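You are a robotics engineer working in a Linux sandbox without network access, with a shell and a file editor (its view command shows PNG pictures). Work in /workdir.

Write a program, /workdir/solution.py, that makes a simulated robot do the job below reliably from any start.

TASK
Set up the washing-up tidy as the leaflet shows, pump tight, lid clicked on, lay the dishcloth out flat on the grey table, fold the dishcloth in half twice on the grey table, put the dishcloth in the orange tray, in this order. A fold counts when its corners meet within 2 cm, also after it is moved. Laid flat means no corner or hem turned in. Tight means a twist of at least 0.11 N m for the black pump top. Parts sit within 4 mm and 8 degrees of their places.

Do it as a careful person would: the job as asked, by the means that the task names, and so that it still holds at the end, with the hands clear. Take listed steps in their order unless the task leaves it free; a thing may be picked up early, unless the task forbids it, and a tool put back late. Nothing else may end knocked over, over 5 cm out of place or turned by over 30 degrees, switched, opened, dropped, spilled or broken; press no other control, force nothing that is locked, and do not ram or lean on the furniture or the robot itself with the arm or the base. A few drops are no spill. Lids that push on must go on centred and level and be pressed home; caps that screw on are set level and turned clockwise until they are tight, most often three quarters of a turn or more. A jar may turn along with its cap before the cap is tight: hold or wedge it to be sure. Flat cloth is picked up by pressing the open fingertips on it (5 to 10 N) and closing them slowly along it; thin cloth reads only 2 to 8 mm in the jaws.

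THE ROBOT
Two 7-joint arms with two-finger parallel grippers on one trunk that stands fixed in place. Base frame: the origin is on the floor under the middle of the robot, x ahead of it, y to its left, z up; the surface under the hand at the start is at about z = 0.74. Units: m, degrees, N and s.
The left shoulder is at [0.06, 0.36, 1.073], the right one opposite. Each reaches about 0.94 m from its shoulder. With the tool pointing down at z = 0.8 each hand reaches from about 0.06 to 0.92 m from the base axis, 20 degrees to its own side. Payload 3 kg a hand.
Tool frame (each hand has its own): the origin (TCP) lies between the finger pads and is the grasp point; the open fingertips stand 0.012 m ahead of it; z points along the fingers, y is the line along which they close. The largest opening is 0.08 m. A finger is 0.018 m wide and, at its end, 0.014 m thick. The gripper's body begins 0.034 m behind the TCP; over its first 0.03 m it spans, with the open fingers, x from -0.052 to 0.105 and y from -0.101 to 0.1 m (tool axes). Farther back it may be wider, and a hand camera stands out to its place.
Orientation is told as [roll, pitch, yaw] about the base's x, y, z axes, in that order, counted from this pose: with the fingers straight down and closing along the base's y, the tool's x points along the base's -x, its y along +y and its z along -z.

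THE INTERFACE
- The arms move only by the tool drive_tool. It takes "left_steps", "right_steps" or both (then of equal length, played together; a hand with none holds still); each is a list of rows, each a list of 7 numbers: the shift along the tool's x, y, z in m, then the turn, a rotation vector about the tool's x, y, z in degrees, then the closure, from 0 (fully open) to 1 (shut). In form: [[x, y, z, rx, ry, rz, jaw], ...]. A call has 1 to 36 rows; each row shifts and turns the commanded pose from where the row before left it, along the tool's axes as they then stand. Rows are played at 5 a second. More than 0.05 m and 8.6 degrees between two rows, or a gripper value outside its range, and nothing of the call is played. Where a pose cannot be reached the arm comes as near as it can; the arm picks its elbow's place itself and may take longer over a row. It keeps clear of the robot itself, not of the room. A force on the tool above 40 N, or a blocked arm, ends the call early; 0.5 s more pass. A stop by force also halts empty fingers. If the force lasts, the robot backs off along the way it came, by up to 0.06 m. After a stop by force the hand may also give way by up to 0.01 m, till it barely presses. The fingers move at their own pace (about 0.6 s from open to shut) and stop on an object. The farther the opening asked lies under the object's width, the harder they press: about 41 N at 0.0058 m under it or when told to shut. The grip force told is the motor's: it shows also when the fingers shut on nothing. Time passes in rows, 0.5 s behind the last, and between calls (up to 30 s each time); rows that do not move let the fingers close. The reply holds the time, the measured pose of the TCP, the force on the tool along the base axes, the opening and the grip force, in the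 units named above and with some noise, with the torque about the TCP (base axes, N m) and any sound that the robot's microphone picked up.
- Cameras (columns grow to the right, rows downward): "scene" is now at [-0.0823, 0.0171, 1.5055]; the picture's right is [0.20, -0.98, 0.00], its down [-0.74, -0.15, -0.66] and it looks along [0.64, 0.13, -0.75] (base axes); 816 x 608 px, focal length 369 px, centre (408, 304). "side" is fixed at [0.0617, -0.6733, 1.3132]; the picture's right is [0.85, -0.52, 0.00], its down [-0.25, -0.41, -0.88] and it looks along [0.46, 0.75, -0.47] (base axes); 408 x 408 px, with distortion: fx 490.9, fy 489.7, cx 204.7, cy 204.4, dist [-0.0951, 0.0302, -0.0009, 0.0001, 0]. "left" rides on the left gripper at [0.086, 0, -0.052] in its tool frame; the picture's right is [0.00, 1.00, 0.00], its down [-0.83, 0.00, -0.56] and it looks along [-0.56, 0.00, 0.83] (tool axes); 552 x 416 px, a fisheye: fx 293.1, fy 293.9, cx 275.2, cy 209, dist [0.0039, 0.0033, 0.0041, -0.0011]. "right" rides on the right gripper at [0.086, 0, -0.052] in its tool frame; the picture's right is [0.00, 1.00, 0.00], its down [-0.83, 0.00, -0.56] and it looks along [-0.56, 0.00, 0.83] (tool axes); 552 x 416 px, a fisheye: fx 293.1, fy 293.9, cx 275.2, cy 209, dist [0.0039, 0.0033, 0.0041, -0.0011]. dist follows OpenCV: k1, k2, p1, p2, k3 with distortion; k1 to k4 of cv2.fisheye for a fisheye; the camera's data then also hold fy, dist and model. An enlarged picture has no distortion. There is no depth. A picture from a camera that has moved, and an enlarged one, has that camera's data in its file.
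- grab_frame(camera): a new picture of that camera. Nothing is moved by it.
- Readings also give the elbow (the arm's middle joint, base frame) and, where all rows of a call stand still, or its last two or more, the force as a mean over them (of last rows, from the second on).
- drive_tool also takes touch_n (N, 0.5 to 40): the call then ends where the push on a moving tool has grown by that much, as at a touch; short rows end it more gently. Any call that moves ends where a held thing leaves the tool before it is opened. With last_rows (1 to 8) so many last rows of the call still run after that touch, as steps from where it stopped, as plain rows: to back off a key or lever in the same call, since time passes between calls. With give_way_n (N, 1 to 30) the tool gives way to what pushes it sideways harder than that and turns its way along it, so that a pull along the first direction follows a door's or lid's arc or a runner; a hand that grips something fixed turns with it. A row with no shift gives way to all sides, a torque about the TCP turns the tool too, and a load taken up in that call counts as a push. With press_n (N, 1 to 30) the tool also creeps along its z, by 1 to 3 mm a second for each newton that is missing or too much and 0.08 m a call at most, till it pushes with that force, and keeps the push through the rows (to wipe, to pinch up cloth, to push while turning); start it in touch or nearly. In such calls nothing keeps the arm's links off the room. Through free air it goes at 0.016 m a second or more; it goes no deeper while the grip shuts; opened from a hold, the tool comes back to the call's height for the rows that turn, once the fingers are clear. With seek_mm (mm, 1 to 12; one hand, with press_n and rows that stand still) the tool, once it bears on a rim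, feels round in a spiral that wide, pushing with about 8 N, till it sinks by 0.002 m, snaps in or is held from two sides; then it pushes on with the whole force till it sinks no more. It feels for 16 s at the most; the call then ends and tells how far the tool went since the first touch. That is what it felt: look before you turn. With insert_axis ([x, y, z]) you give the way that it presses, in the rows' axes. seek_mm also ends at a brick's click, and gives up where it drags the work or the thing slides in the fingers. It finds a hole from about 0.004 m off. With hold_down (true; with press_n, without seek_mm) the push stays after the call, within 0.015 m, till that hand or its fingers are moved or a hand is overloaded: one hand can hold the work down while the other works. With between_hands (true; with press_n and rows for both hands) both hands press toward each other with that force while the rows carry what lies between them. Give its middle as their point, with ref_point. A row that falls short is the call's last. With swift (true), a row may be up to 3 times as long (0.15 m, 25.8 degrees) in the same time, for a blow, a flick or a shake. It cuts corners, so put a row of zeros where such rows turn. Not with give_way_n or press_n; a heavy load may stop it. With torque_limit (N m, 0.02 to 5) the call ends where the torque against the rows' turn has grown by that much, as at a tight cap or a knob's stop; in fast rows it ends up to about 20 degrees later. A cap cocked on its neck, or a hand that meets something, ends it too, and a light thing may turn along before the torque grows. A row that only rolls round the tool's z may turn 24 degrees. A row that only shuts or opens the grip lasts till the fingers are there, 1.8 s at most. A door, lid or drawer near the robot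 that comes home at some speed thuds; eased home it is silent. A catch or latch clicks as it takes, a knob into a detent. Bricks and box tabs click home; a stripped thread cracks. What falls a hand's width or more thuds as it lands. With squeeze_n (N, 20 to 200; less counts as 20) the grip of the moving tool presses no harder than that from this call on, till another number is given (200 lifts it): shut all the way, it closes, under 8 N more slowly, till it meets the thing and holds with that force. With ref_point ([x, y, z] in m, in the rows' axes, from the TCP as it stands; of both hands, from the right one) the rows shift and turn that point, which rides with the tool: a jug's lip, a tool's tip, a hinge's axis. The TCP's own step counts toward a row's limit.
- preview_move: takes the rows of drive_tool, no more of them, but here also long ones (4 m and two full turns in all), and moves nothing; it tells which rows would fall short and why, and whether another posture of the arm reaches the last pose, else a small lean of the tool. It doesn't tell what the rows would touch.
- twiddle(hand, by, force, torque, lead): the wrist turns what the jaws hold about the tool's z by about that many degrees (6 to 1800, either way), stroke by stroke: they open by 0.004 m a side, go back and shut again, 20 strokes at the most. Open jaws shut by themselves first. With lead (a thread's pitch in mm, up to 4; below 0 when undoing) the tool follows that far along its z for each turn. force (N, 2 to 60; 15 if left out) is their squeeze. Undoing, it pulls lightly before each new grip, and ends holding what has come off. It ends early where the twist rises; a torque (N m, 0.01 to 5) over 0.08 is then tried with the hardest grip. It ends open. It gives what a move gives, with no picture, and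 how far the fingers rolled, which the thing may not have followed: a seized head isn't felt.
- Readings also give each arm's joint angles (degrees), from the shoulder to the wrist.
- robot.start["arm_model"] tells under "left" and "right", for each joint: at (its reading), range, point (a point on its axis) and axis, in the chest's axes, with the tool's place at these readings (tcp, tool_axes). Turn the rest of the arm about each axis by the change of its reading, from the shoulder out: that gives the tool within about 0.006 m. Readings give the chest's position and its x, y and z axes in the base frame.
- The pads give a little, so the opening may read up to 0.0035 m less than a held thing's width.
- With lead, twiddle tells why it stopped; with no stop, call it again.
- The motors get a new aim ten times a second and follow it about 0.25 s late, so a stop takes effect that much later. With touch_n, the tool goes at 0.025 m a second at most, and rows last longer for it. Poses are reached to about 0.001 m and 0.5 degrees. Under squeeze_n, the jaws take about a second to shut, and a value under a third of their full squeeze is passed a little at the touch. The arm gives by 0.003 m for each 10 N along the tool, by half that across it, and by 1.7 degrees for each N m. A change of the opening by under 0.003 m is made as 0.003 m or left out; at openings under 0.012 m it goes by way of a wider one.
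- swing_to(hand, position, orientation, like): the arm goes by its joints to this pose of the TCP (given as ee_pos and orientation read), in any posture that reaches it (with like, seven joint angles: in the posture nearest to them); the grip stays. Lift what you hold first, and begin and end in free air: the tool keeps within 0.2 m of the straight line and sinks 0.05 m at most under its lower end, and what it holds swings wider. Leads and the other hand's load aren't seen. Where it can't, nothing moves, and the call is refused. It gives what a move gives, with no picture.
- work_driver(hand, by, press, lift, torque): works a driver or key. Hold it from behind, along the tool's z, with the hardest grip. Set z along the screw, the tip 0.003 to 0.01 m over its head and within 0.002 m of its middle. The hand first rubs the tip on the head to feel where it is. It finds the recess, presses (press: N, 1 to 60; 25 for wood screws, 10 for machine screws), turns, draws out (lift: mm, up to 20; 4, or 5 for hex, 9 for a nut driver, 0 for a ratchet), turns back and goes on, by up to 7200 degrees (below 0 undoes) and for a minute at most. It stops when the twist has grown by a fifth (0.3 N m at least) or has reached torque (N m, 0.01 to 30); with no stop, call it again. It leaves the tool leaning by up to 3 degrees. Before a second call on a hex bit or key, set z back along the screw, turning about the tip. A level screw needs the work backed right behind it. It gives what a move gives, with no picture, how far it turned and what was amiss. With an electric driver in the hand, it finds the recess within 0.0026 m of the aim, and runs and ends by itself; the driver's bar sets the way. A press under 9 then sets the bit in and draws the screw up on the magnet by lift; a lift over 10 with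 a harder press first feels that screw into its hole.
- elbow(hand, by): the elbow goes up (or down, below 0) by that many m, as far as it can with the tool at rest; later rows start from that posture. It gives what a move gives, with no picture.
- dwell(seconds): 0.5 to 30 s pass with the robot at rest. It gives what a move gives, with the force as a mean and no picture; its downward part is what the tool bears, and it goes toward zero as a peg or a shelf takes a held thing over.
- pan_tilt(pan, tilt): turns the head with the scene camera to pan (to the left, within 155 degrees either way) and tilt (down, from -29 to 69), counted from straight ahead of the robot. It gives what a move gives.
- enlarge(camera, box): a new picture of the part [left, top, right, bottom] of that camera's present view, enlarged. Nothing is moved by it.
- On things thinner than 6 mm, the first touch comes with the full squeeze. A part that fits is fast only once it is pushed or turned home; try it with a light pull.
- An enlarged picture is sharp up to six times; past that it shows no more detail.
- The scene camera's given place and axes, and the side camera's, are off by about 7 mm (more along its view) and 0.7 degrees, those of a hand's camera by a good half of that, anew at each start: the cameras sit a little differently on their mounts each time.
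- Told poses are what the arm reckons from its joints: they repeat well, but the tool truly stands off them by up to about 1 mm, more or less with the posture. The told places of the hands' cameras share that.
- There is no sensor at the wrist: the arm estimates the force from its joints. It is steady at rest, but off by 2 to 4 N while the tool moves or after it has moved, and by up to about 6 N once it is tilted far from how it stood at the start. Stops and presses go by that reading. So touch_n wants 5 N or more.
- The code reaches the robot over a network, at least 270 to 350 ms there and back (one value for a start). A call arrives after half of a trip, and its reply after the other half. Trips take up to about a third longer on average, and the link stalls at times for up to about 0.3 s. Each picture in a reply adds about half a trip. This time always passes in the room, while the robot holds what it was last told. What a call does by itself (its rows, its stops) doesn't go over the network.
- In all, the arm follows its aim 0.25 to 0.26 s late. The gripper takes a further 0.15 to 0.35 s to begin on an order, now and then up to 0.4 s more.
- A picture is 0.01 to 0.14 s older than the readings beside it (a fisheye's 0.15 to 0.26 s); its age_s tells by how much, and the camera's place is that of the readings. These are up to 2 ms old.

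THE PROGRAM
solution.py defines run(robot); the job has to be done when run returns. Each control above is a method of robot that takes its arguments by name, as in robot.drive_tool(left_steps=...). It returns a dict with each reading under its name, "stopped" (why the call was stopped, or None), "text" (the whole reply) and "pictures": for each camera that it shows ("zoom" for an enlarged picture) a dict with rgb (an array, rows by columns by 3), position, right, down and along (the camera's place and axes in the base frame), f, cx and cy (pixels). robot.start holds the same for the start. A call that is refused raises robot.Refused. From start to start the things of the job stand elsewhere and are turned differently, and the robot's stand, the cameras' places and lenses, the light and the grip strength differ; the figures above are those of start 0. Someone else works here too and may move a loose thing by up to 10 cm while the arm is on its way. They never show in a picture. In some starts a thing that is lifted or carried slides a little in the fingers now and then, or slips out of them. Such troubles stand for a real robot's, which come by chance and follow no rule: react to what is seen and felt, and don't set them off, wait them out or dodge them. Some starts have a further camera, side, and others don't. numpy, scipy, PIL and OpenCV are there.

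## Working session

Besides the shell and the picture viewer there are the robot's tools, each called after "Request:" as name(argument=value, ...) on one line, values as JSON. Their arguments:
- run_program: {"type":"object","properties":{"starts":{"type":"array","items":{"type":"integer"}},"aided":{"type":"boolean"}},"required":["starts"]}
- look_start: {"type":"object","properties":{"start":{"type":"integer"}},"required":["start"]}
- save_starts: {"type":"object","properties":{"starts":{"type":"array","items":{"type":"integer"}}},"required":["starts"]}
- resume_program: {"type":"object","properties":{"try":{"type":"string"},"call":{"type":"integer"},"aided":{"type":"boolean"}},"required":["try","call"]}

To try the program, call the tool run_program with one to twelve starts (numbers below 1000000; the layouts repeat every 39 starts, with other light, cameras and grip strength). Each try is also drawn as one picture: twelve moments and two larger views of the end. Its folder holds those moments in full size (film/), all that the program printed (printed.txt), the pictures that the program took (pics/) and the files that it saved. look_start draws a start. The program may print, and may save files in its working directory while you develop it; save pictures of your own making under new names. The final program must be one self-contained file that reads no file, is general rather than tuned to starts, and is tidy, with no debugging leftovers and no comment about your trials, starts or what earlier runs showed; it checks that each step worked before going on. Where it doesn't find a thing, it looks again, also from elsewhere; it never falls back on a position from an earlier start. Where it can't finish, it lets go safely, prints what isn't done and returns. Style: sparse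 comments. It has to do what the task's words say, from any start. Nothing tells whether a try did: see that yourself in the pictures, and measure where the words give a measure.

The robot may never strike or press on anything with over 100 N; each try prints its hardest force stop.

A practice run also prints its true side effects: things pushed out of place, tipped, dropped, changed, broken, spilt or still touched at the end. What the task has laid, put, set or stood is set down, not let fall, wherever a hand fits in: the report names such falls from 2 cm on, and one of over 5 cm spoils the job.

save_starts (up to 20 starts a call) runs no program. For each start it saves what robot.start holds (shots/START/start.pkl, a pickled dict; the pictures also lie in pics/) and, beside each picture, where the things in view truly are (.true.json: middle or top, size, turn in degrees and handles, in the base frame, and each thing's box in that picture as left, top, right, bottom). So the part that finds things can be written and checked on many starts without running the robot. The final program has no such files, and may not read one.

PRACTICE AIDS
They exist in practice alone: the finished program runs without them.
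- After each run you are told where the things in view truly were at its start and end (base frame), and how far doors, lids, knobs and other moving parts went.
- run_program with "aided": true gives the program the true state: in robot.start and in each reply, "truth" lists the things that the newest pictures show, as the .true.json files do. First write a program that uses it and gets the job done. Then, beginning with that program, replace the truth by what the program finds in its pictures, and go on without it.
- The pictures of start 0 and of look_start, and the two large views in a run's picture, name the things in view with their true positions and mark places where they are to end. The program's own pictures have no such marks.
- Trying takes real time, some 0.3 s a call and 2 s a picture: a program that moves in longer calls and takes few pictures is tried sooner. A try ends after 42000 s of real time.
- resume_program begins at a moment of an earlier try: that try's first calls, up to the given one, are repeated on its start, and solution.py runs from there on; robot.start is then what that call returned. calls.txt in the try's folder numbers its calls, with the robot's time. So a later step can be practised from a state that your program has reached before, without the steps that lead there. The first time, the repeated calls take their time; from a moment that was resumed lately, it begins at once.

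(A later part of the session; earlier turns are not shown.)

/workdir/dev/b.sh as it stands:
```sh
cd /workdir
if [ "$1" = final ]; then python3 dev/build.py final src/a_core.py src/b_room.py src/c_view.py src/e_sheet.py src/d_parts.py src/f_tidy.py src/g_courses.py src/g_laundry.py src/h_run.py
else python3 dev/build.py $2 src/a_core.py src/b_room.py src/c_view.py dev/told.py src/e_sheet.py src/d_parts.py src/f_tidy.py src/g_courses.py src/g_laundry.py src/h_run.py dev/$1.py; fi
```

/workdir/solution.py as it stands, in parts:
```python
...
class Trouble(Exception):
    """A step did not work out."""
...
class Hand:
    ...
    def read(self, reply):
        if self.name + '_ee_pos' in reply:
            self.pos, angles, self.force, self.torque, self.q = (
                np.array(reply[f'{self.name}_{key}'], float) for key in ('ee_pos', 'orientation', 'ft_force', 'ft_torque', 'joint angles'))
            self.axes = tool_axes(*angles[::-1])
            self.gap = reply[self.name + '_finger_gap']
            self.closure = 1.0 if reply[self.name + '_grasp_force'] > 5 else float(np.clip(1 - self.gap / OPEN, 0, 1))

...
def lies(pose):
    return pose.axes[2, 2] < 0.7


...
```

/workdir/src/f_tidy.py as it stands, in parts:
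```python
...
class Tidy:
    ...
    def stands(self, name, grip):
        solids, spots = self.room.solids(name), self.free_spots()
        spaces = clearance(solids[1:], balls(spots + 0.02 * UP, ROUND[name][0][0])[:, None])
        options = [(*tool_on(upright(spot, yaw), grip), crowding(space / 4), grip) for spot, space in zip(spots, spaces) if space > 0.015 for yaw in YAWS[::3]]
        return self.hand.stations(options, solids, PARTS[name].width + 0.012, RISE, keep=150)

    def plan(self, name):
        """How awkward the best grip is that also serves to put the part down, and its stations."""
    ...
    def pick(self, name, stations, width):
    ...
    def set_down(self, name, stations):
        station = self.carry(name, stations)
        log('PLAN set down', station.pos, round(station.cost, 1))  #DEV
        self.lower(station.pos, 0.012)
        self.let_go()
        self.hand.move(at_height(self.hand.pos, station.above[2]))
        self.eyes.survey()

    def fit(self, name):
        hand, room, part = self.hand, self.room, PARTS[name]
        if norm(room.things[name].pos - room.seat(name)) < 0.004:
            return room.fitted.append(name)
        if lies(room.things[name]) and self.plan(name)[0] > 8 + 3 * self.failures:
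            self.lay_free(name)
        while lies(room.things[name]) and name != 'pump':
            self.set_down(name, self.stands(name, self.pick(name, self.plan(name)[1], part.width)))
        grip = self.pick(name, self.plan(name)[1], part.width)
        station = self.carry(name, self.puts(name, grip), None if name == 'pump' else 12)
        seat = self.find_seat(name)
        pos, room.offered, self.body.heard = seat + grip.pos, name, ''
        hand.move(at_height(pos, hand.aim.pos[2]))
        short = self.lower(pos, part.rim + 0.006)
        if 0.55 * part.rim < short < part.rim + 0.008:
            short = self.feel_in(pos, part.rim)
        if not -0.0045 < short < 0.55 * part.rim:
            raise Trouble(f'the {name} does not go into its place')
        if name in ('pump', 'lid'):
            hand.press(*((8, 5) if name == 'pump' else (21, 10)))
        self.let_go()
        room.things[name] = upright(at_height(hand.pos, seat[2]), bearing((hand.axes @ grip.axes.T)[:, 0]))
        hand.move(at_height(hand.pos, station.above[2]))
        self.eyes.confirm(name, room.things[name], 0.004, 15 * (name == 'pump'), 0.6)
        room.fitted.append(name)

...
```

```bash
cd /workdir/dev; cat p4.py; python3 p4.py 0 x 2>&1 | tail -22 | cut -c1-200
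```

```text
"""Smoke test of the assembly code with a stand-in robot."""
from p1 import *
n=int(sys.argv[1]); true=layout(n)
class F2(Fake):
    width=0.03
    def reply(s):
        r=Fake.reply(s)
        if s.gap['left']<0.001: r['left_finger_gap']=F2.width-0.001
        r['pictures']={**r['pictures'],'zoom':r['pictures']['left']}; return r
    def drive_tool(s,**kw):
        r=Fake.drive_tool(s,**kw)
        if s.gap['left']<0.001: r['left_finger_gap']=F2.width-0.001
        if 'touch_n' in kw and kw['touch_n']==6: pass
        return r
real_settle=mod.settle
real_scan=mod.scan
def scan(name,*a,**k):
    if 'lying' in name: real_scan(name,*a,**k); return toppled(name[6:],vec(0.5,0.15,0),150)
    return true.things[name]
def settle(name,sights,pose,reach,turn=0.0):
    real_settle(name,sights,pose,reach,turn)
    if name in ('bottle','brush','tin') and lies(pose): return pose,5
    return pose,(2.0 if name.endswith('well') or pose.pos[2]<TABLE+.003 or any(p.axes[2,2]<.7 for p in [pose]) or reach!=0.008 else 0.1)
if len(sys.argv)>2: mod.scan=scan; mod.settle=settle
osd=Tidy.screw_down
def sd(self): F2.width=0.034; return osd(self)
Tidy.screw_down=sd
op=Tidy.pick
def pick(self,name,st,width): F2.width=width; return op(self,name,st,width)
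Tidy.pick=pick
mod.trace=lambda *a:None; mod.start_no=lambda:int(os.environ.get('S',117))
t0=time.time(); mod.run(F2(n)); print(time.time()-t0)
  File "/workdir/dev/p4.py", line 32, in <module>
    t0=time.time(); mod.run(F2(n)); print(time.time()-t0)
                    ~~~~~~~^^^^^^^
  File "/workdir/dev/mod.py", line 2246, in run
    try: _run(robot)
         ~~~~^^^^^^^
  File "/workdir/dev/mod.py", line 2185, in run
    eyes.explore()
    ~~~~~~~~~~~~^^
  File "/workdir/dev/mod.py", line 1068, in explore
    self.survey(calibrate=True)
    ~~~~~~~~~~~^^^^^^^^^^^^^^^^
  File "/workdir/dev/mod.py", line 1127, in survey
    self.find_parts(sights, lost, centre)
    ~~~~~~~~~~~~~~~^^^^^^^^^^^^^^^^^^^^^^
  File "/workdir/dev/mod.py", line 1153, in find_parts
    found = [settle(name, sights, guess, 0.008 + 0.004 * lies(guess), {'base': 4, 'block': 10, 'pump': 20}.get(name, 15 * lies(guess)))
                                                         ~~~~^^^^^^^
  File "/workdir/dev/mod.py", line 1009, in lies
    return pose.axes[2, 2] < 0.7
           ^^^^^^^^^
AttributeError: 'numpy.ndarray' object has no attribute 'axes'
```

```bash
cd /workdir/dev; sed -i "s/return toppled(name\[6:\],vec(0.5,0.15,0),150)/return [toppled(name[6:],vec(0.5,0.15,0),150)]/; s/    return true.things\[name\]/    return [true.things[name]]/; s/if name in ('bottle','brush','tin') and lies(pose): return pose,5/if name in ('bottle','brush','tin') and lies(pose):\n        seen[name]=seen.get(name,0)+1; return pose,5*(seen[name]<4)/; s/^real_scan=mod.scan/real_scan=mod.scan; seen={}/" p4.py; S=2028 timeout 500 python3 p4.py 0 x 2>&1 | grep -vE "SEEN|stroke|guesses" | tail -32 | cut -c1-160
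```

```text
PLAN bottle 1.8 0.0 0.074 room 0.0072 0.0680
   gap 0.049
   short by -0.0060
TROUBLE the bottle does not go into its place
   short by -0.0060
PLAN bottle 2.6 0.0 0.069 room 0.0037 0.0630
PLAN bottle 2.0 0.0 0.074 room 0.0087 0.0680
   gap 0.049
   short by -0.0060
TROUBLE the bottle does not go into its place
   short by -0.0060
PLAN bottle 2.2 0.0 0.069 room 0.0037 0.0630
   gap 0.049
   short by -0.0060
TROUBLE the bottle does not go into its place
   short by -0.0060
PLAN bottle 2.3 0.0 0.069 room 0.0037 0.0630
PLAN bottle 1.5 0.0 0.074 room 0.0087 0.0680
   gap 0.049
   short by -0.0060
TROUBLE the bottle does not go into its place
   short by -0.0060
PLAN bottle 2.6 0.0 0.069 room 0.0037 0.0630
PLAN bottle 2.4 0.0 0.074 room 0.0087 0.0680
   gap 0.049
   short by -0.0060
TROUBLE the bottle does not go into its place
   short by -0.0060
FAILED the bottle does not go into its place
Not done: setting up the tidy; laying out, folding and stowing the dishcloth (the bottle does not go into its place).
corners apart 0 mm, open 0.00
106.32948231697083
```

```bash
cd /workdir; cat runs/03[01]_start*/log.txt | grep "short by" | awk '{printf "%.0f\n", $3*1000}' | sort -n | uniq -c | tr '\n' ';'; sed -i 's/^mod.trace=lambda \*a:None; mod.start_no/Tidy.lower=(lambda f:lambda s,p,sl:0*f(s,p,sl))(Tidy.lower)\nmod.trace=lambda *a:None; mod.start_no/' dev/p4.py; cd dev; S=2028 timeout 560 python3 p4.py 0 x 2>&1 | grep -vE "SEEN|stroke|guesses|PLAN (bot|pum|dis|bru|tin|lid)" | tail -32 | cut -c1-160
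```

```text
      1 -2;      5 -1;     35 -0;     35 0;     15 1;      6 2;      2 3;      1 4;      1 5;      1 6;      6 8;      3 9;      2 10;      1 22;      1 23;      6 24;      1 25;      3 42;      4 43;   short by -0.0060
   twist 0.00
   twist 0.00
   twist 0.00
   spout off -176
   spout off 14
   spout off -1
   gap 0.055
   short by -0.0060
   gap 0.031
   short by -0.0060
   gap 0.043
   short by -0.0060
TOPPLED tin toward 323
TROUBLE toppled tin
   mouth light 0.14 at 150 facing 0.50
   gap 0.043
PLAN set down [0.482  0.2715 0.792 ] 1.4
   short by -0.0060
   mouth light 0.14 at 150 facing 0.50
TROUBLE the tin is not where it was
   gap 0.043
   short by -0.0060
   gap 0.044
   short by -0.0060
   short by -0.0060
   short by -0.0060
DONE setting up the tidy
DONE laying out, folding and stowing the dishcloth
The tidy is set up and the folded dishcloth is in the tray.
corners apart 0 mm, open 0.00
81.38448667526245
```

```bash
cd /workdir; python3 - <<'E'
p='src/f_tidy.py'; s=open(p).read()
a='''        while lies(room.things[name]) and name != 'pump':
            self.set_down(name, self.stands(name, self.pick(name, self.plan(name)[1], part.width)))
'''
b='''        if lies(room.things[name]) and name != 'pump':
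            self.set_down(name, self.stands(name, self.pick(name, self.plan(name)[1], part.width)))
            if lies(room.things[name]):
                raise Trouble(f'the {name} does not stand')
'''
assert a in s; open(p,'w').write(s.replace(a,b))
E
sh dev/b.sh r_mix mod; sh dev/b.sh r_mix; grep -c "does not stand" solution.py
```

```text
1
```

Request:
run_program(starts=[2067,2068,2069,2070,2071,2072,2073,2074,2075,2076,2077,2079], aided=true)

```text
start 2067: the program ran to its end; ended at 1265 s after 535 calls; force stops 0; side effects: none; picture: runs/034_start2067/film.png
truly, at the start (base frame, m): tidy base middle [0.737, 0.398, 0.751], turned 91.0 degrees; brown soap bottle middle [0.527, 0.503, 0.789], turned 24.0 degrees; brush dish middle [0.478, 0.295, 0.754], turned 95.0 degrees; steel tin middle [0.61, 0.525, 0.777], turned -11.0 degrees; round pot brush middle [0.485, 0.383, 0.772], turned 107.0 degrees; black pump top middle [0.606, 0.327, 0.754], turned -64.0 degrees; wooden tin lid middle [0.639, 0.242, 0.748], turned -25.0 degrees; dishcloth middle [0.654, 0.066, 0.756], its own corners [[0.624, 0.073, 0.741], [0.607, 0.003, 0.748], [0.685, -0.021, 0.741], [0.691, 0.191, 0.741]], 28% lying open; grey table top [0.748, 0.14, 0.74], turned -90.0 degrees; tray top [0.556, -0.181, 0.744], turned -96.0 degrees; pump block middle [0.589, 0.421, 0.768], turned -72.0 degrees; orange tray middle [0.556, -0.181, 0.751], turned -96.0 degrees
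truly, at the end (base frame, m): tidy base middle [0.737, 0.398, 0.751], turned 90.0 degrees; brown soap bottle middle [0.736, 0.328, 0.795], turned 60.0 degrees; brush dish middle [0.737, 0.399, 0.76], turned 105.0 degrees; steel tin middle [0.736, 0.469, 0.783], turned 1.0 degrees; round pot brush middle [0.737, 0.4, 0.782], turned 156.0 degrees; black pump top middle [0.745, 0.328, 0.827], turned 91.0 degrees; wooden tin lid middle [0.737, 0.469, 0.824], turned 5.0 degrees; dishcloth middle [0.654, 0.066, 0.756], its own corners [[0.624, 0.073, 0.741], [0.607, 0.003, 0.748], [0.685, -0.021, 0.741], [0.691, 0.191, 0.741]], 28% lying open; grey table top [0.748, 0.14, 0.74], turned -90.0 degrees; tray top [0.556, -0.181, 0.744], turned -96.0 degrees; pump block middle [0.591, 0.421, 0.768], turned -72.0 degrees
The tidy is set up and the folded dishcloth is in the tray.
corners apart 212 mm, open 0.28

start 2068: the program ran to its end; ended at 742 s after 336 calls; force stops 0; side effects: none; picture: runs/034_start2068/film.png
truly, at the start (base frame, m): tidy base middle [0.639, 0.334, 0.751], turned -78.0 degrees; brown soap bottle middle [0.508, 0.442, 0.789], turned -70.0 degrees; brush dish middle [0.359, 0.332, 0.754], turned -24.0 degrees; steel tin middle [0.584, 0.497, 0.777], turned -160.0 degrees; round pot brush middle [0.335, 0.472, 0.772], turned 103.0 degrees; black pump top middle [0.469, 0.185, 0.754], turned 125.0 degrees; wooden tin lid middle [0.37, 0.124, 0.748], turned 59.0 degrees; dishcloth middle [0.548, 0.036, 0.758], its own corners [[0.511, 0.053, 0.741], [0.495, -0.03, 0.761], [0.538, -0.049, 0.741], [0.661, 0.138, 0.741]], 30% lying open; grey table top [0.648, 0.09, 0.74], turned -90.0 degrees; tray top [0.573, -0.156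, 0.744], turned -101.0 degrees; pump block middle [0.507, 0.358, 0.768], turned -121.0 degrees; orange tray middle [0.573, -0.156, 0.751], turned -101.0 degrees
truly, at the end (base frame, m): tidy base middle [0.639, 0.334, 0.751], turned -77.0 degrees; brown soap bottle middle [0.624, 0.402, 0.795], turned 51.0 degrees; brush dish middle [0.639, 0.334, 0.76], turned -124.0 degrees; steel tin middle [0.654, 0.264, 0.783], turned 34.0 degrees; round pot brush middle [0.639, 0.334, 0.782], turned -35.0 degrees; black pump top middle [0.615, 0.4, 0.827], turned -77.0 degrees; wooden tin lid middle [0.654, 0.264, 0.823], turned 119.0 degrees; dishcloth middle [0.548, 0.036, 0.758], its own corners [[0.511, 0.053, 0.741], [0.495, -0.03, 0.761], [0.538, -0.049, 0.741], [0.661, 0.138, 0.741]], 30% lying open; grey table top [0.648, 0.09, 0.74], turned -90.0 degrees; tray top [0.573, -0.156, 0.744], turned -101.0 degrees; pump block middle [0.507, 0.358, 0.768], turned -121.0 degrees; drip stand insert middle [0.774, -0.635, 0.937], turned -90.0 degrees; drip stand middle [0.779, -0.635, 0.926], turned -90.0 degrees
The tidy is set up and the folded dishcloth is in the tray.
corners apart 237 mm, open 0.30

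start 2069: the program ran to its end; ended at 770 s after 341 calls; force stops 0; side effects: none; picture: runs/034_start2069/film.png
truly, at the start (base frame, m): tidy base middle [0.664, 0.339, 0.751], turned -96.0 degrees; brown soap bottle middle [0.444, 0.458, 0.789], turned 160.0 degrees; brush dish middle [0.369, 0.359, 0.754], turned -142.0 degrees; steel tin middle [0.556, 0.473, 0.777], turned -24.0 degrees; round pot brush middle [0.386, 0.167, 0.772], turned -106.0 degrees; black pump top middle [0.487, 0.263, 0.754], turned -42.0 degrees; wooden tin lid middle [0.337, 0.253, 0.748], turned -122.0 degrees; dishcloth middle [0.565, 0.037, 0.757], its own corners [[0.536, 0.033, 0.741], [0.512, -0.031, 0.762], [0.579, -0.066, 0.741], [0.676, 0.149, 0.741]], 35% lying open; grey table top [0.648, 0.09, 0.74], turned -90.0 degrees; tray top [0.625, -0.176, 0.744], turned -104.0 degrees; pump block middle [0.536, 0.373, 0.768], turned -77.0 degrees; orange tray middle [0.625, -0.176, 0.751], turned -104.0 degrees; tidy leaflet middle [0.871, 0.286, 0.873], turned -86.0 degrees
truly, at the end (base frame, m): tidy base middle [0.664, 0.339, 0.751], turned -97.0 degrees; brown soap bottle middle [0.672, 0.408, 0.795], turned 44.0 degrees; brush dish middle [0.665, 0.339, 0.76], turned 127.0 degrees; steel tin middle [0.657, 0.268, 0.783], turned -33.0 degrees; round pot brush middle [0.666, 0.339, 0.782], turned 117.0 degrees; black pump top middle [0.664, 0.409, 0.827], turned -99.0 degrees; wooden tin lid middle [0.657, 0.268, 0.823], turned -52.0 degrees; dishcloth middle [0.565, 0.037, 0.757], its own corners [[0.536, 0.033, 0.741], [0.512, -0.031, 0.762], [0.579, -0.066, 0.741], [0.676, 0.149, 0.741]], 35% lying open; grey table top [0.648,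 0.09, 0.74], turned -90.0 degrees; tray top [0.625, -0.176, 0.744], turned -104.0 degrees; pump block middle [0.536, 0.373, 0.768], turned -77.0 degrees; drip stand insert middle [0.774, -0.635, 0.937], turned -90.0 degrees; drip stand middle [0.779, -0.635, 0.926], turned -90.0 degrees
The tidy is set up and the folded dishcloth is in the tray.
corners apart 244 mm, open 0.35

start 2070: the program ran to its end; ended at 1049 s after 438 calls; force stops 0; side effects: none; picture: runs/034_start2070/film.png
truly, at the start (base frame, m): tidy base middle [0.598, 0.44, 0.751], turned -4.0 degrees; brown soap bottle middle [0.401, 0.389, 0.789], turned -25.0 degrees; brush dish middle [0.36, 0.129, 0.754], turned 49.0 degrees; steel tin middle [0.612, 0.202, 0.777], turned -81.0 degrees; round pot brush middle [0.424, 0.495, 0.772], turned -159.0 degrees; black pump top middle [0.602, 0.292, 0.754], turned -131.0 degrees; wooden tin lid middle [0.448, 0.202, 0.748], turned 20.0 degrees; dishcloth middle [0.54, 0.022, 0.759], its own corners [[0.514, 0.026, 0.741], [0.48, -0.049, 0.75], [0.543, -0.063, 0.743], [0.619, 0.145, 0.741]], 29% lying open; grey table top [0.648, 0.09, 0.74], turned -90.0 degrees; tray top [0.506, -0.174, 0.744], turned -80.0 degrees; pump block middle [0.511, 0.35, 0.768], turned -91.0 degrees; orange tray middle [0.506, -0.174, 0.751], turned -80.0 degrees
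truly, at the end (base frame, m): tidy base middle [0.597, 0.44, 0.751], turned -4.0 degrees; brown soap bottle middle [0.526, 0.444, 0.795], turned 85.0 degrees; brush dish middle [0.598, 0.44, 0.76], turned -169.0 degrees; steel tin middle [0.351, 0.098, 0.762], turned -62.0 degrees; round pot brush middle [0.599, 0.439, 0.782], turned -39.0 degrees; black pump top middle [0.526, 0.436, 0.827], turned -2.0 degrees; wooden tin lid middle [0.448, 0.202, 0.748], turned 20.0 degrees; dishcloth middle [0.539, 0.022, 0.758], its own corners [[0.514, 0.026, 0.741], [0.48, -0.049, 0.75], [0.543, -0.064, 0.743], [0.619, 0.146, 0.741]], 29% lying open; grey table top [0.648, 0.09, 0.74], turned -90.0 degrees; tray top [0.506, -0.174, 0.744], turned -80.0 degrees; pump block middle [0.511, 0.35, 0.768], turned -90.0 degrees; drip stand insert middle [0.774, -0.635, 0.937], turned -90.0 degrees; drip stand middle [0.779, -0.635, 0.926], turned -90.0 degrees
Not done: setting up the tidy; laying out, folding and stowing the dishcloth (something is in the way).
corners apart 240 mm, open 0.29

start 2071: the program ran to its end; ended at 741 s after 337 calls; force stops 0; side effects: none; picture: runs/034_start2071/film.png
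truly, at the start (base frame, m): tidy base middle [0.759, 0.449, 0.751], turned 121.0 degrees; brown soap bottle middle [0.608, 0.539, 0.789], turned -74.0 degrees; brush dish middle [0.462, 0.564, 0.754], turned -55.0 degrees; steel tin middle [0.585, 0.318, 0.777], turned -85.0 degrees; round pot brush middle [0.532, 0.446, 0.772], turned -2.0 degrees; black pump top middle [0.434, 0.436, 0.754], turned -164.0 degrees; wooden tin lid middle [0.506, 0.298, 0.748], turned -26.0 degrees; dishcloth middle [0.666, 0.116, 0.757], its own corners [[0.64, 0.136, 0.741], [0.625, 0.034, 0.764], [0.656, 0.018, 0.752], [0.768, 0.213, 0.741]], 30% lying open; grey table top [0.748, 0.19, 0.74], turned -90.0 degrees; tray top [0.574, -0.051, 0.744], turned -97.0 degrees; orange tray middle [0.574, -0.051, 0.751], turned -97.0 degrees; pump block middle [0.624, 0.462, 0.768], turned -72.0 degrees
truly, at the end (base frame, m): tidy base middle [0.758, 0.449, 0.751], turned 120.0 degrees; brown soap bottle middle [0.794, 0.389, 0.795], turned 1.0 degrees; brush dish middle [0.758, 0.448, 0.76], turned -65.0 degrees; steel tin middle [0.723, 0.508, 0.783], turned -37.0 degrees; round pot brush middle [0.757, 0.447, 0.782], turned 83.0 degrees; black pump top middle [0.801, 0.392, 0.827], turned 117.0 degrees; wooden tin lid middle [0.723, 0.508, 0.823], turned 54.0 degrees; dishcloth middle [0.666, 0.116, 0.757], its own corners [[0.64, 0.136, 0.741], [0.625, 0.034, 0.764], [0.656, 0.018, 0.752], [0.768, 0.213, 0.741]], 30% lying open; grey table top [0.748, 0.19, 0.74], turned -90.0 degrees; tray top [0.574, -0.051, 0.744], turned -97.0 degrees; pump block middle [0.624, 0.462, 0.768], turned -72.0 degrees
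The tidy is set up and the folded dishcloth is in the tray.
corners apart 230 mm, open 0.30

start 2072: the program ran to its end; ended at 908 s after 407 calls; force stops 0; side effects: none; picture: runs/034_start2072/film.png
truly, at the start (base frame, m): tidy base middle [0.697, 0.333, 0.751], turned 71.0 degrees; brown soap bottle middle [0.64, 0.515, 0.789], turned -145.0 degrees; brush dish middle [0.395, 0.522, 0.754], turned 77.0 degrees; steel tin middle [0.413, 0.235, 0.777], turned -12.0 degrees; round pot brush middle [0.429, 0.337, 0.772], turned 83.0 degrees; black pump top middle [0.511, 0.507, 0.754], turned 51.0 degrees; wooden tin lid middle [0.572, 0.243, 0.748], turned 114.0 degrees; dishcloth middle [0.655, 0.064, 0.758], its own corners [[0.624, 0.071, 0.741], [0.581, 0.01, 0.746], [0.639, -0.007, 0.75], [0.664, 0.117, 0.759]], 25% lying open; grey table top [0.698, 0.14, 0.74], turned -90.0 degrees; tray top [0.642, -0.128, 0.744], turned -72.0 degrees; pump block middle [0.552, 0.363, 0.768], turned -121.0 degrees; orange tray middle [0.642, -0.128, 0.751], turned -72.0 degrees
truly, at the end (base frame, m): tidy base middle [0.697, 0.333, 0.751], turned 71.0 degrees; brown soap bottle middle [0.674, 0.267, 0.795], turned -93.0 degrees; brush dish middle [0.696, 0.333, 0.76], turned 156.0 degrees; steel tin middle [0.72, 0.399, 0.783], turned 94.0 degrees; round pot brush middle [0.695, 0.332, 0.782], turned 54.0 degrees; black pump top middle [0.682, 0.264, 0.827], turned 71.0 degrees; wooden tin lid middle [0.72, 0.399, 0.823], turned 114.0 degrees; dishcloth middle [0.655, 0.064, 0.758], its own corners [[0.624, 0.071, 0.741], [0.581, 0.01, 0.746], [0.639, -0.007, 0.75], [0.664, 0.117, 0.759]], 25% lying open; grey table top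 [0.698, 0.14, 0.74], turned -90.0 degrees; tray top [0.642, -0.128, 0.744], turned -72.0 degrees; pump block middle [0.552, 0.363, 0.768], turned -121.0 degrees
The tidy is set up and the folded dishcloth is in the tray.
corners apart 136 mm, open 0.25

start 2073: the program ran to its end; ended at 923 s after 382 calls; force stops 0; side effects: none; picture: runs/034_start2073/film.png
truly, at the start (base frame, m): tidy base middle [0.712, 0.293, 0.751], turned 89.0 degrees; brown soap bottle middle [0.718, 0.522, 0.789], turned 74.0 degrees; brush dish middle [0.611, 0.445, 0.754], turned 25.0 degrees; steel tin middle [0.447, 0.201, 0.777], turned -145.0 degrees; round pot brush middle [0.613, 0.196, 0.772], turned -21.0 degrees; black pump top middle [0.418, 0.46, 0.754], turned 96.0 degrees; wooden tin lid middle [0.605, 0.279, 0.748], turned -152.0 degrees; dishcloth middle [0.592, 0.031, 0.759], its own corners [[0.576, 0.046, 0.741], [0.542, -0.019, 0.768], [0.567, -0.038, 0.808], [0.712, 0.112, 0.745]], 21% lying open; grey table top [0.698, 0.09, 0.74], turned -90.0 degrees; tray top [0.551, -0.172, 0.744], turned -82.0 degrees; pump block middle [0.527, 0.359, 0.768], turned -111.0 degrees; orange tray middle [0.551, -0.172, 0.751], turned -82.0 degrees
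truly, at the end (base frame, m): tidy base middle [0.711, 0.292, 0.751], turned 88.0 degrees; brown soap bottle middle [0.709, 0.223, 0.795], turned -63.0 degrees; brush dish middle [0.71, 0.293, 0.76], turned 4.0 degrees; steel tin middle [0.713, 0.363, 0.783], turned 38.0 degrees; round pot brush middle [0.708, 0.293, 0.782], turned -21.0 degrees; black pump top middle [0.717, 0.223, 0.827], turned 92.0 degrees; wooden tin lid middle [0.713, 0.363, 0.823], turned 178.0 degrees; dishcloth middle [0.592, 0.031, 0.759], its own corners [[0.576, 0.046, 0.741], [0.542, -0.019, 0.768], [0.567, -0.038, 0.808], [0.712, 0.112, 0.745]], 21% lying open; grey table top [0.698, 0.09, 0.74], turned -90.0 degrees; tray top [0.551, -0.172, 0.744], turned -82.0 degrees; pump block middle [0.527, 0.359, 0.768], turned -111.0 degrees
The tidy is set up and the folded dishcloth is in the tray.
corners apart 218 mm, open 0.21

start 2074: the program ran to its end; ended at 724 s after 347 calls; force stops 0; side effects: none; picture: runs/034_start2074/film.png
truly, at the start (base frame, m): tidy base middle [0.7, 0.364, 0.751], turned -75.0 degrees; brown soap bottle middle [0.577, 0.483, 0.789], turned 6.0 degrees; brush dish middle [0.472, 0.481, 0.754], turned -88.0 degrees; steel tin middle [0.418, 0.559, 0.777], turned -31.0 degrees; round pot brush middle [0.426, 0.353, 0.772], turned -134.0 degrees; black pump top middle [0.541, 0.243, 0.754], turned -145.0 degrees; wooden tin lid middle [0.389, 0.453, 0.748], turned -166.0 degrees; dishcloth middle [0.634, 0.075, 0.758], its own corners [[0.61, 0.084, 0.741], [0.593, 0.035, 0.759], [0.62, -0.007, 0.748], [0.717, 0.128, 0.741]], 26% lying open; grey table top [0.698, 0.14, 0.74], turned -90.0 degrees; tray top [0.586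, -0.132, 0.744], turned -70.0 degrees; pump block middle [0.507, 0.406, 0.768], turned -107.0 degrees; orange tray middle [0.586, -0.132, 0.751], turned -70.0 degrees
truly, at the end (base frame, m): tidy base middle [0.701, 0.364, 0.751], turned -76.0 degrees; brown soap bottle middle [0.682, 0.433, 0.795], turned -62.0 degrees; brush dish middle [0.699, 0.363, 0.76], turned -178.0 degrees; steel tin middle [0.718, 0.296, 0.783], turned 67.0 degrees; round pot brush middle [0.699, 0.364, 0.782], turned -39.0 degrees; black pump top middle [0.674, 0.431, 0.827], turned -76.0 degrees; wooden tin lid middle [0.719, 0.296, 0.824], turned 175.0 degrees; dishcloth middle [0.634, 0.075, 0.758], its own corners [[0.61, 0.084, 0.741], [0.593, 0.035, 0.759], [0.62, -0.007, 0.748], [0.717, 0.128, 0.741]], 26% lying open; grey table top [0.698, 0.14, 0.74], turned -90.0 degrees; tray top [0.586, -0.132, 0.744], turned -70.0 degrees; pump block middle [0.507, 0.406, 0.768], turned -107.0 degrees
The tidy is set up and the folded dishcloth is in the tray.
corners apart 166 mm, open 0.26

start 2075: the program ran to its end; ended at 767 s after 333 calls; force stops 0; side effects: none; picture: runs/034_start2075/film.png
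truly, at the start (base frame, m): tidy base middle [0.582, 0.363, 0.751], turned -89.0 degrees; brown soap bottle middle [0.399, 0.317, 0.789], turned -4.0 degrees; brush dish middle [0.425, 0.515, 0.754], turned 67.0 degrees; steel tin middle [0.49, 0.336, 0.777], turned -170.0 degrees; round pot brush middle [0.52, 0.562, 0.772], turned -44.0 degrees; black pump top middle [0.376, 0.184, 0.754], turned -11.0 degrees; wooden tin lid middle [0.335, 0.511, 0.748], turned -103.0 degrees; dishcloth middle [0.504, 0.096, 0.755], its own corners [[0.478, 0.106, 0.741], [0.466, -0.003, 0.741], [0.48, 0.009, 0.744], [0.603, 0.208, 0.741]], 27% lying open; grey table top [0.598, 0.14, 0.74], turned -90.0 degrees; tray top [0.434, -0.174, 0.744], turned -92.0 degrees; pump block middle [0.481, 0.427, 0.768], turned -70.0 degrees; orange tray middle [0.434, -0.174, 0.751], turned -92.0 degrees; tidy leaflet middle [0.803, 0.337, 0.873], turned -86.0 degrees
truly, at the end (base frame, m): tidy base middle [0.582, 0.363, 0.751], turned -89.0 degrees; brown soap bottle middle [0.582, 0.435, 0.795], turned -69.0 degrees; brush dish middle [0.582, 0.363, 0.76], turned -133.0 degrees; steel tin middle [0.584, 0.295, 0.783], turned 171.0 degrees; round pot brush middle [0.583, 0.364, 0.782], turned -97.0 degrees; black pump top middle [0.574, 0.435, 0.827], turned -90.0 degrees; wooden tin lid middle [0.584, 0.295, 0.823], turned -172.0 degrees; dishcloth middle [0.504, 0.096, 0.755], its own corners [[0.478, 0.106, 0.741], [0.466, -0.003, 0.741], [0.48, 0.009, 0.744], [0.603, 0.208, 0.741]], 27% lying open; grey table top [0.598, 0.14, 0.74], turned -90.0 degrees; tray top [0.434, -0.174, 0.744], turned -92.0 degrees; pump block middle [0.481, 0.427, 0.768], turned -70.0 degrees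; drip stand insert middle [0.724, -0.585, 0.937], turned -90.0 degrees; drip stand middle [0.729, -0.585, 0.926], turned -90.0 degrees
The tidy is set up and the folded dishcloth is in the tray.
corners apart 252 mm, open 0.27

start 2076: the program ran to its end; ended at 228 s after 76 calls; force stops 0; side effects: none; picture: runs/034_start2076/film.png
truly, at the start (base frame, m): tidy base middle [0.793, 0.359, 0.751], turned 101.0 degrees; brown soap bottle middle [0.576, 0.505, 0.789], turned 75.0 degrees; brush dish middle [0.509, 0.406, 0.754], turned 81.0 degrees; steel tin middle [0.613, 0.214, 0.777], turned 105.0 degrees; round pot brush middle [0.501, 0.482, 0.772], turned 8.0 degrees; black pump top middle [0.703, 0.486, 0.761], turned 25.0 degrees; wooden tin lid middle [0.539, 0.315, 0.748], turned -16.0 degrees; dishcloth middle [0.678, -0.014, 0.757], its own corners [[0.653, -0.008, 0.741], [0.63, -0.069, 0.749], [0.662, -0.104, 0.741], [0.769, 0.093, 0.751]], 28% lying open; grey table top [0.748, 0.09, 0.74], turned -90.0 degrees; tray top [0.659, -0.226, 0.744], turned -87.0 degrees; pump block middle [0.61, 0.397, 0.768], turned -68.0 degrees; orange tray middle [0.659, -0.226, 0.751], turned -87.0 degrees
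truly, at the end (base frame, m): tidy base middle [0.793, 0.359, 0.751], turned 101.0 degrees; brown soap bottle middle [0.619, 0.49, 0.765], turned 78.0 degrees; brush dish middle [0.509, 0.406, 0.754], turned 81.0 degrees; steel tin middle [0.613, 0.214, 0.777], turned 105.0 degrees; round pot brush middle [0.501, 0.482, 0.772], turned 8.0 degrees; black pump top middle [0.714, 0.498, 0.754], turned 64.0 degrees; wooden tin lid middle [0.539, 0.315, 0.748], turned -16.0 degrees; dishcloth middle [0.678, -0.014, 0.757], its own corners [[0.653, -0.008, 0.741], [0.63, -0.069, 0.749], [0.662, -0.104, 0.741], [0.769, 0.093, 0.751]], 28% lying open; grey table top [0.748, 0.09, 0.74], turned -90.0 degrees; tray top [0.659, -0.226, 0.744], turned -87.0 degrees; pump block middle [0.61, 0.397, 0.768], turned -68.0 degrees
Not done: setting up the tidy; laying out, folding and stowing the dishcloth (the bottle cannot be reached).
corners apart 224 mm, open 0.28

start 2077: the program ran to its end; ended at 837 s after 382 calls; force stops 0; side effects: none; picture: runs/034_start2077/film.png
truly, at the start (base frame, m): tidy base middle [0.68, 0.413, 0.751], turned -90.0 degrees; brown soap bottle middle [0.567, 0.46, 0.789], turned 0.0 degrees; brush dish middle [0.511, 0.246, 0.754], turned -95.0 degrees; steel tin middle [0.5, 0.352, 0.777], turned -94.0 degrees; round pot brush middle [0.474, 0.457, 0.772], turned -112.0 degrees; black pump top middle [0.57, 0.336, 0.791], turned -66.0 degrees; wooden tin lid middle [0.333, 0.266, 0.748], turned -1.0 degrees; dishcloth middle [0.57, 0.122, 0.756], its own corners [[0.524, 0.119, 0.741], [0.516, 0.036, 0.773], [0.576, 0.04, 0.741], [0.58, 0.194, 0.751]], 30% lying open; grey table top [0.648, 0.14, 0.74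], turned -90.0 degrees; tray top [0.569, -0.138, 0.744], turned -90.0 degrees; orange tray middle [0.569, -0.138, 0.751], turned -90.0 degrees; pump block middle [0.578, 0.339, 0.768], turned -66.0 degrees
truly, at the end (base frame, m): tidy base middle [0.68, 0.413, 0.751], turned -90.0 degrees; brown soap bottle middle [0.679, 0.482, 0.795], turned 132.0 degrees; brush dish middle [0.68, 0.414, 0.76], turned 42.0 degrees; steel tin middle [0.515, 0.266, 0.762], turned -30.0 degrees; round pot brush middle [0.68, 0.414, 0.782], turned -24.0 degrees; black pump top middle [0.671, 0.482, 0.827], turned -90.0 degrees; wooden tin lid middle [0.333, 0.266, 0.748], turned -1.0 degrees; dishcloth middle [0.57, 0.122, 0.756], its own corners [[0.524, 0.119, 0.741], [0.516, 0.036, 0.773], [0.576, 0.04, 0.741], [0.58, 0.194, 0.751]], 30% lying open; grey table top [0.648, 0.14, 0.74], turned -90.0 degrees; tray top [0.569, -0.138, 0.744], turned -90.0 degrees; pump block middle [0.578, 0.339, 0.768], turned -66.0 degrees; drip stand insert middle [0.774, -0.585, 0.937], turned -90.0 degrees; drip stand middle [0.779, -0.585, 0.926], turned -90.0 degrees
Not done: setting up the tidy; laying out, folding and stowing the dishcloth (the tin cannot be reached).
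corners apart 172 mm, open 0.30

start 2079: the program ran to its end; ended at 959 s after 406 calls; force stops 0; side effects: none; picture: runs/034_start2079/film.png
truly, at the start (base frame, m): tidy base middle [0.853, 0.324, 0.751], turned -102.0 degrees; brown soap bottle middle [0.731, 0.196, 0.789], turned -6.0 degrees; brush dish middle [0.604, 0.437, 0.754], turned -142.0 degrees; steel tin middle [0.695, 0.278, 0.777], turned 84.0 degrees; round pot brush middle [0.512, 0.339, 0.772], turned 118.0 degrees; black pump top middle [0.479, 0.454, 0.754], turned 133.0 degrees; wooden tin lid middle [0.7, 0.418, 0.748], turned 18.0 degrees; dishcloth middle [0.739, 0.025, 0.761], its own corners [[0.711, 0.038, 0.741], [0.708, -0.05, 0.765], [0.737, -0.059, 0.76], [0.767, 0.116, 0.745]], 20% lying open; grey table top [0.798, 0.09, 0.74], turned -90.0 degrees; tray top [0.66, -0.208, 0.744], turned -94.0 degrees; orange tray middle [0.66, -0.208, 0.751], turned -94.0 degrees; pump block middle [0.561, 0.242, 0.768], turned -108.0 degrees
truly, at the end (base frame, m): tidy base middle [0.852, 0.322, 0.751], turned -102.0 degrees; brown soap bottle middle [0.866, 0.39, 0.795], turned 180.0 degrees; brush dish middle [0.852, 0.322, 0.76], turned -32.0 degrees; steel tin middle [0.839, 0.254, 0.783], turned -8.0 degrees; round pot brush middle [0.853, 0.323, 0.782], turned 98.0 degrees; black pump top middle [0.857, 0.392, 0.827], turned -102.0 degrees; wooden tin lid middle [0.839, 0.254, 0.823], turned 39.0 degrees; dishcloth middle [0.739, 0.025, 0.761], its own corners [[0.711, 0.038, 0.741], [0.709, -0.051, 0.765], [0.737, -0.059, 0.759], [0.767, 0.116, 0.745]], 20% lying open; grey table top [0.798, 0.09, 0.74], turned -90.0 degrees; tray top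 [0.66, -0.208, 0.744], turned -94.0 degrees; pump block middle [0.561, 0.242, 0.768], turned -108.0 degrees
The tidy is set up and the folded dishcloth is in the tray.
corners apart 178 mm, open 0.20
```

```bash
cd /workdir; for d in runs/034_start*; do echo "== ${d##*start}: $(grep -E 'TROUBLE|FAILED|TOPPLED|relay|set down|REFUSED|twist -?[0-9.]+$' $d/log.txt | sed -E 's/TROUBLE /!/; s/PLAN //; s/\[.*\]//; s/ +/ /g; s/the //g' | grep -v '!toppled' | tr '\n' ';' | cut -c1-900)"; done
```

```text
== 2067: TOPPLED bottle toward 234;relay 0.026;set down 1.7; REFUSED it found no way there; nothing moved; REFUSED it found no way there; nothing moved;set down 0.9;!bottle has slipped;relay 0.05;set down 1.4; REFUSED it found no way there; nothing moved;set down 0.9; twist 0.18;TOPPLED tin toward 338;relay 0.044;set down 1.4;set down 0.7;!tin does not stand;!tin is not where it was; REFUSED it found no way there; nothing moved; REFUSED it found no way there; nothing moved; REFUSED it found no way there; nothing moved; REFUSED it found no way there; nothing moved; REFUSED it found no way there; nothing moved; REFUSED it found no way there; nothing moved; REFUSED it found no way there; nothing moved; REFUSED it found no way there; nothing moved;!there is no free way for left arm; REFUSED it found no way there; nothing moved; REFUSED it found no way there; nothing moved; REFUSED it found no way the
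== 2068:  REFUSED it found no way there; nothing moved; twist 0.24;TOPPLED brush toward 316;relay 0.032;set down 1.3;set down 1.5;TOPPLED tin toward 229;!tin is not where it was;set down 0.8;
== 2069: TOPPLED bottle toward 265;relay 0.05;set down 2.1;set down 1.1; twist 0.13;TOPPLED brush toward 301;set down 1.4;
== 2070: TOPPLED bottle toward 276;set down 0.8;relay 0.04;set down 3.5; twist 0.12;!something is in way;!dish has slipped;!tin has slipped;relay 0.044;set down 2.3;set down 0.9;TOPPLED tin toward 204;!something is in way;!something is in way;!something is in way;!something is in way;FAILED something is in way;
== 2071:  twist 0.21;TOPPLED brush toward 234;relay 0.047;set down 1.6;set down 1.6;TOPPLED tin toward 290;set down 1.5;
== 2072: TOPPLED bottle toward 214;set down 1.1; twist 0.11; twist 0.20;TOPPLED brush toward 338;relay 0.047;set down 1.8;set down 1.6;!left arm was stopped: stopped (left hand): held thing left tool; commanded pose is now measured one; REFUSED it found no way there; nothing moved;set down 1.4;
== 2073: TOPPLED bottle toward 248;set down 0.9;relay 0.04;set down 3.1; twist 0.29;TOPPLED tin toward 215;!something is in way;!tin cannot be reached;!tin cannot be reached;set down 1.4;
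== 2074:  REFUSED it found no way there; nothing moved; twist 0.07; twist 0.05; twist 0.06;TOPPLED brush toward 272;set down 1.3;TOPPLED tin toward 292;set down 0.6;
== 2075: TOPPLED bottle toward 250; REFUSED it found no way there; nothing moved;set down 0.7; twist 0.22;TOPPLED brush toward 228;relay 0.032;set down 1.7;set down 1.6;
== 2076: TOPPLED bottle toward 335;!bottle cannot be reached;!bottle cannot be reached;!bottle cannot be reached;!bottle cannot be reached;!bottle cannot be reached;FAILED bottle cannot be reached;
== 2077:  twist 0.18;TOPPLED brush toward 330;relay 0.047;set down 1.9;!left arm was stopped: stopped (left hand): held thing left tool; commanded pose is now measured one;!brush has slipped;relay 0.047;set down 1.5;!left arm was stopped: stopped (left hand): held thing left tool; commanded pose is now measured one;set down 1.6;TOPPLED tin toward 238;!tin cannot be reached;!tin cannot be reached;!tin cannot be reached;!tin cannot be reached;!tin cannot be reached;FAILED tin cannot be reached;
== 2079: TOPPLED bottle toward 206;relay 0.026;set down 1.1;set down 0.5;relay 0.04;set down 2.6; twist 0.20;TOPPLED tin toward 215;relay 0.044;set down 1.6;!tin is not where it was;set down 0.7;
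```

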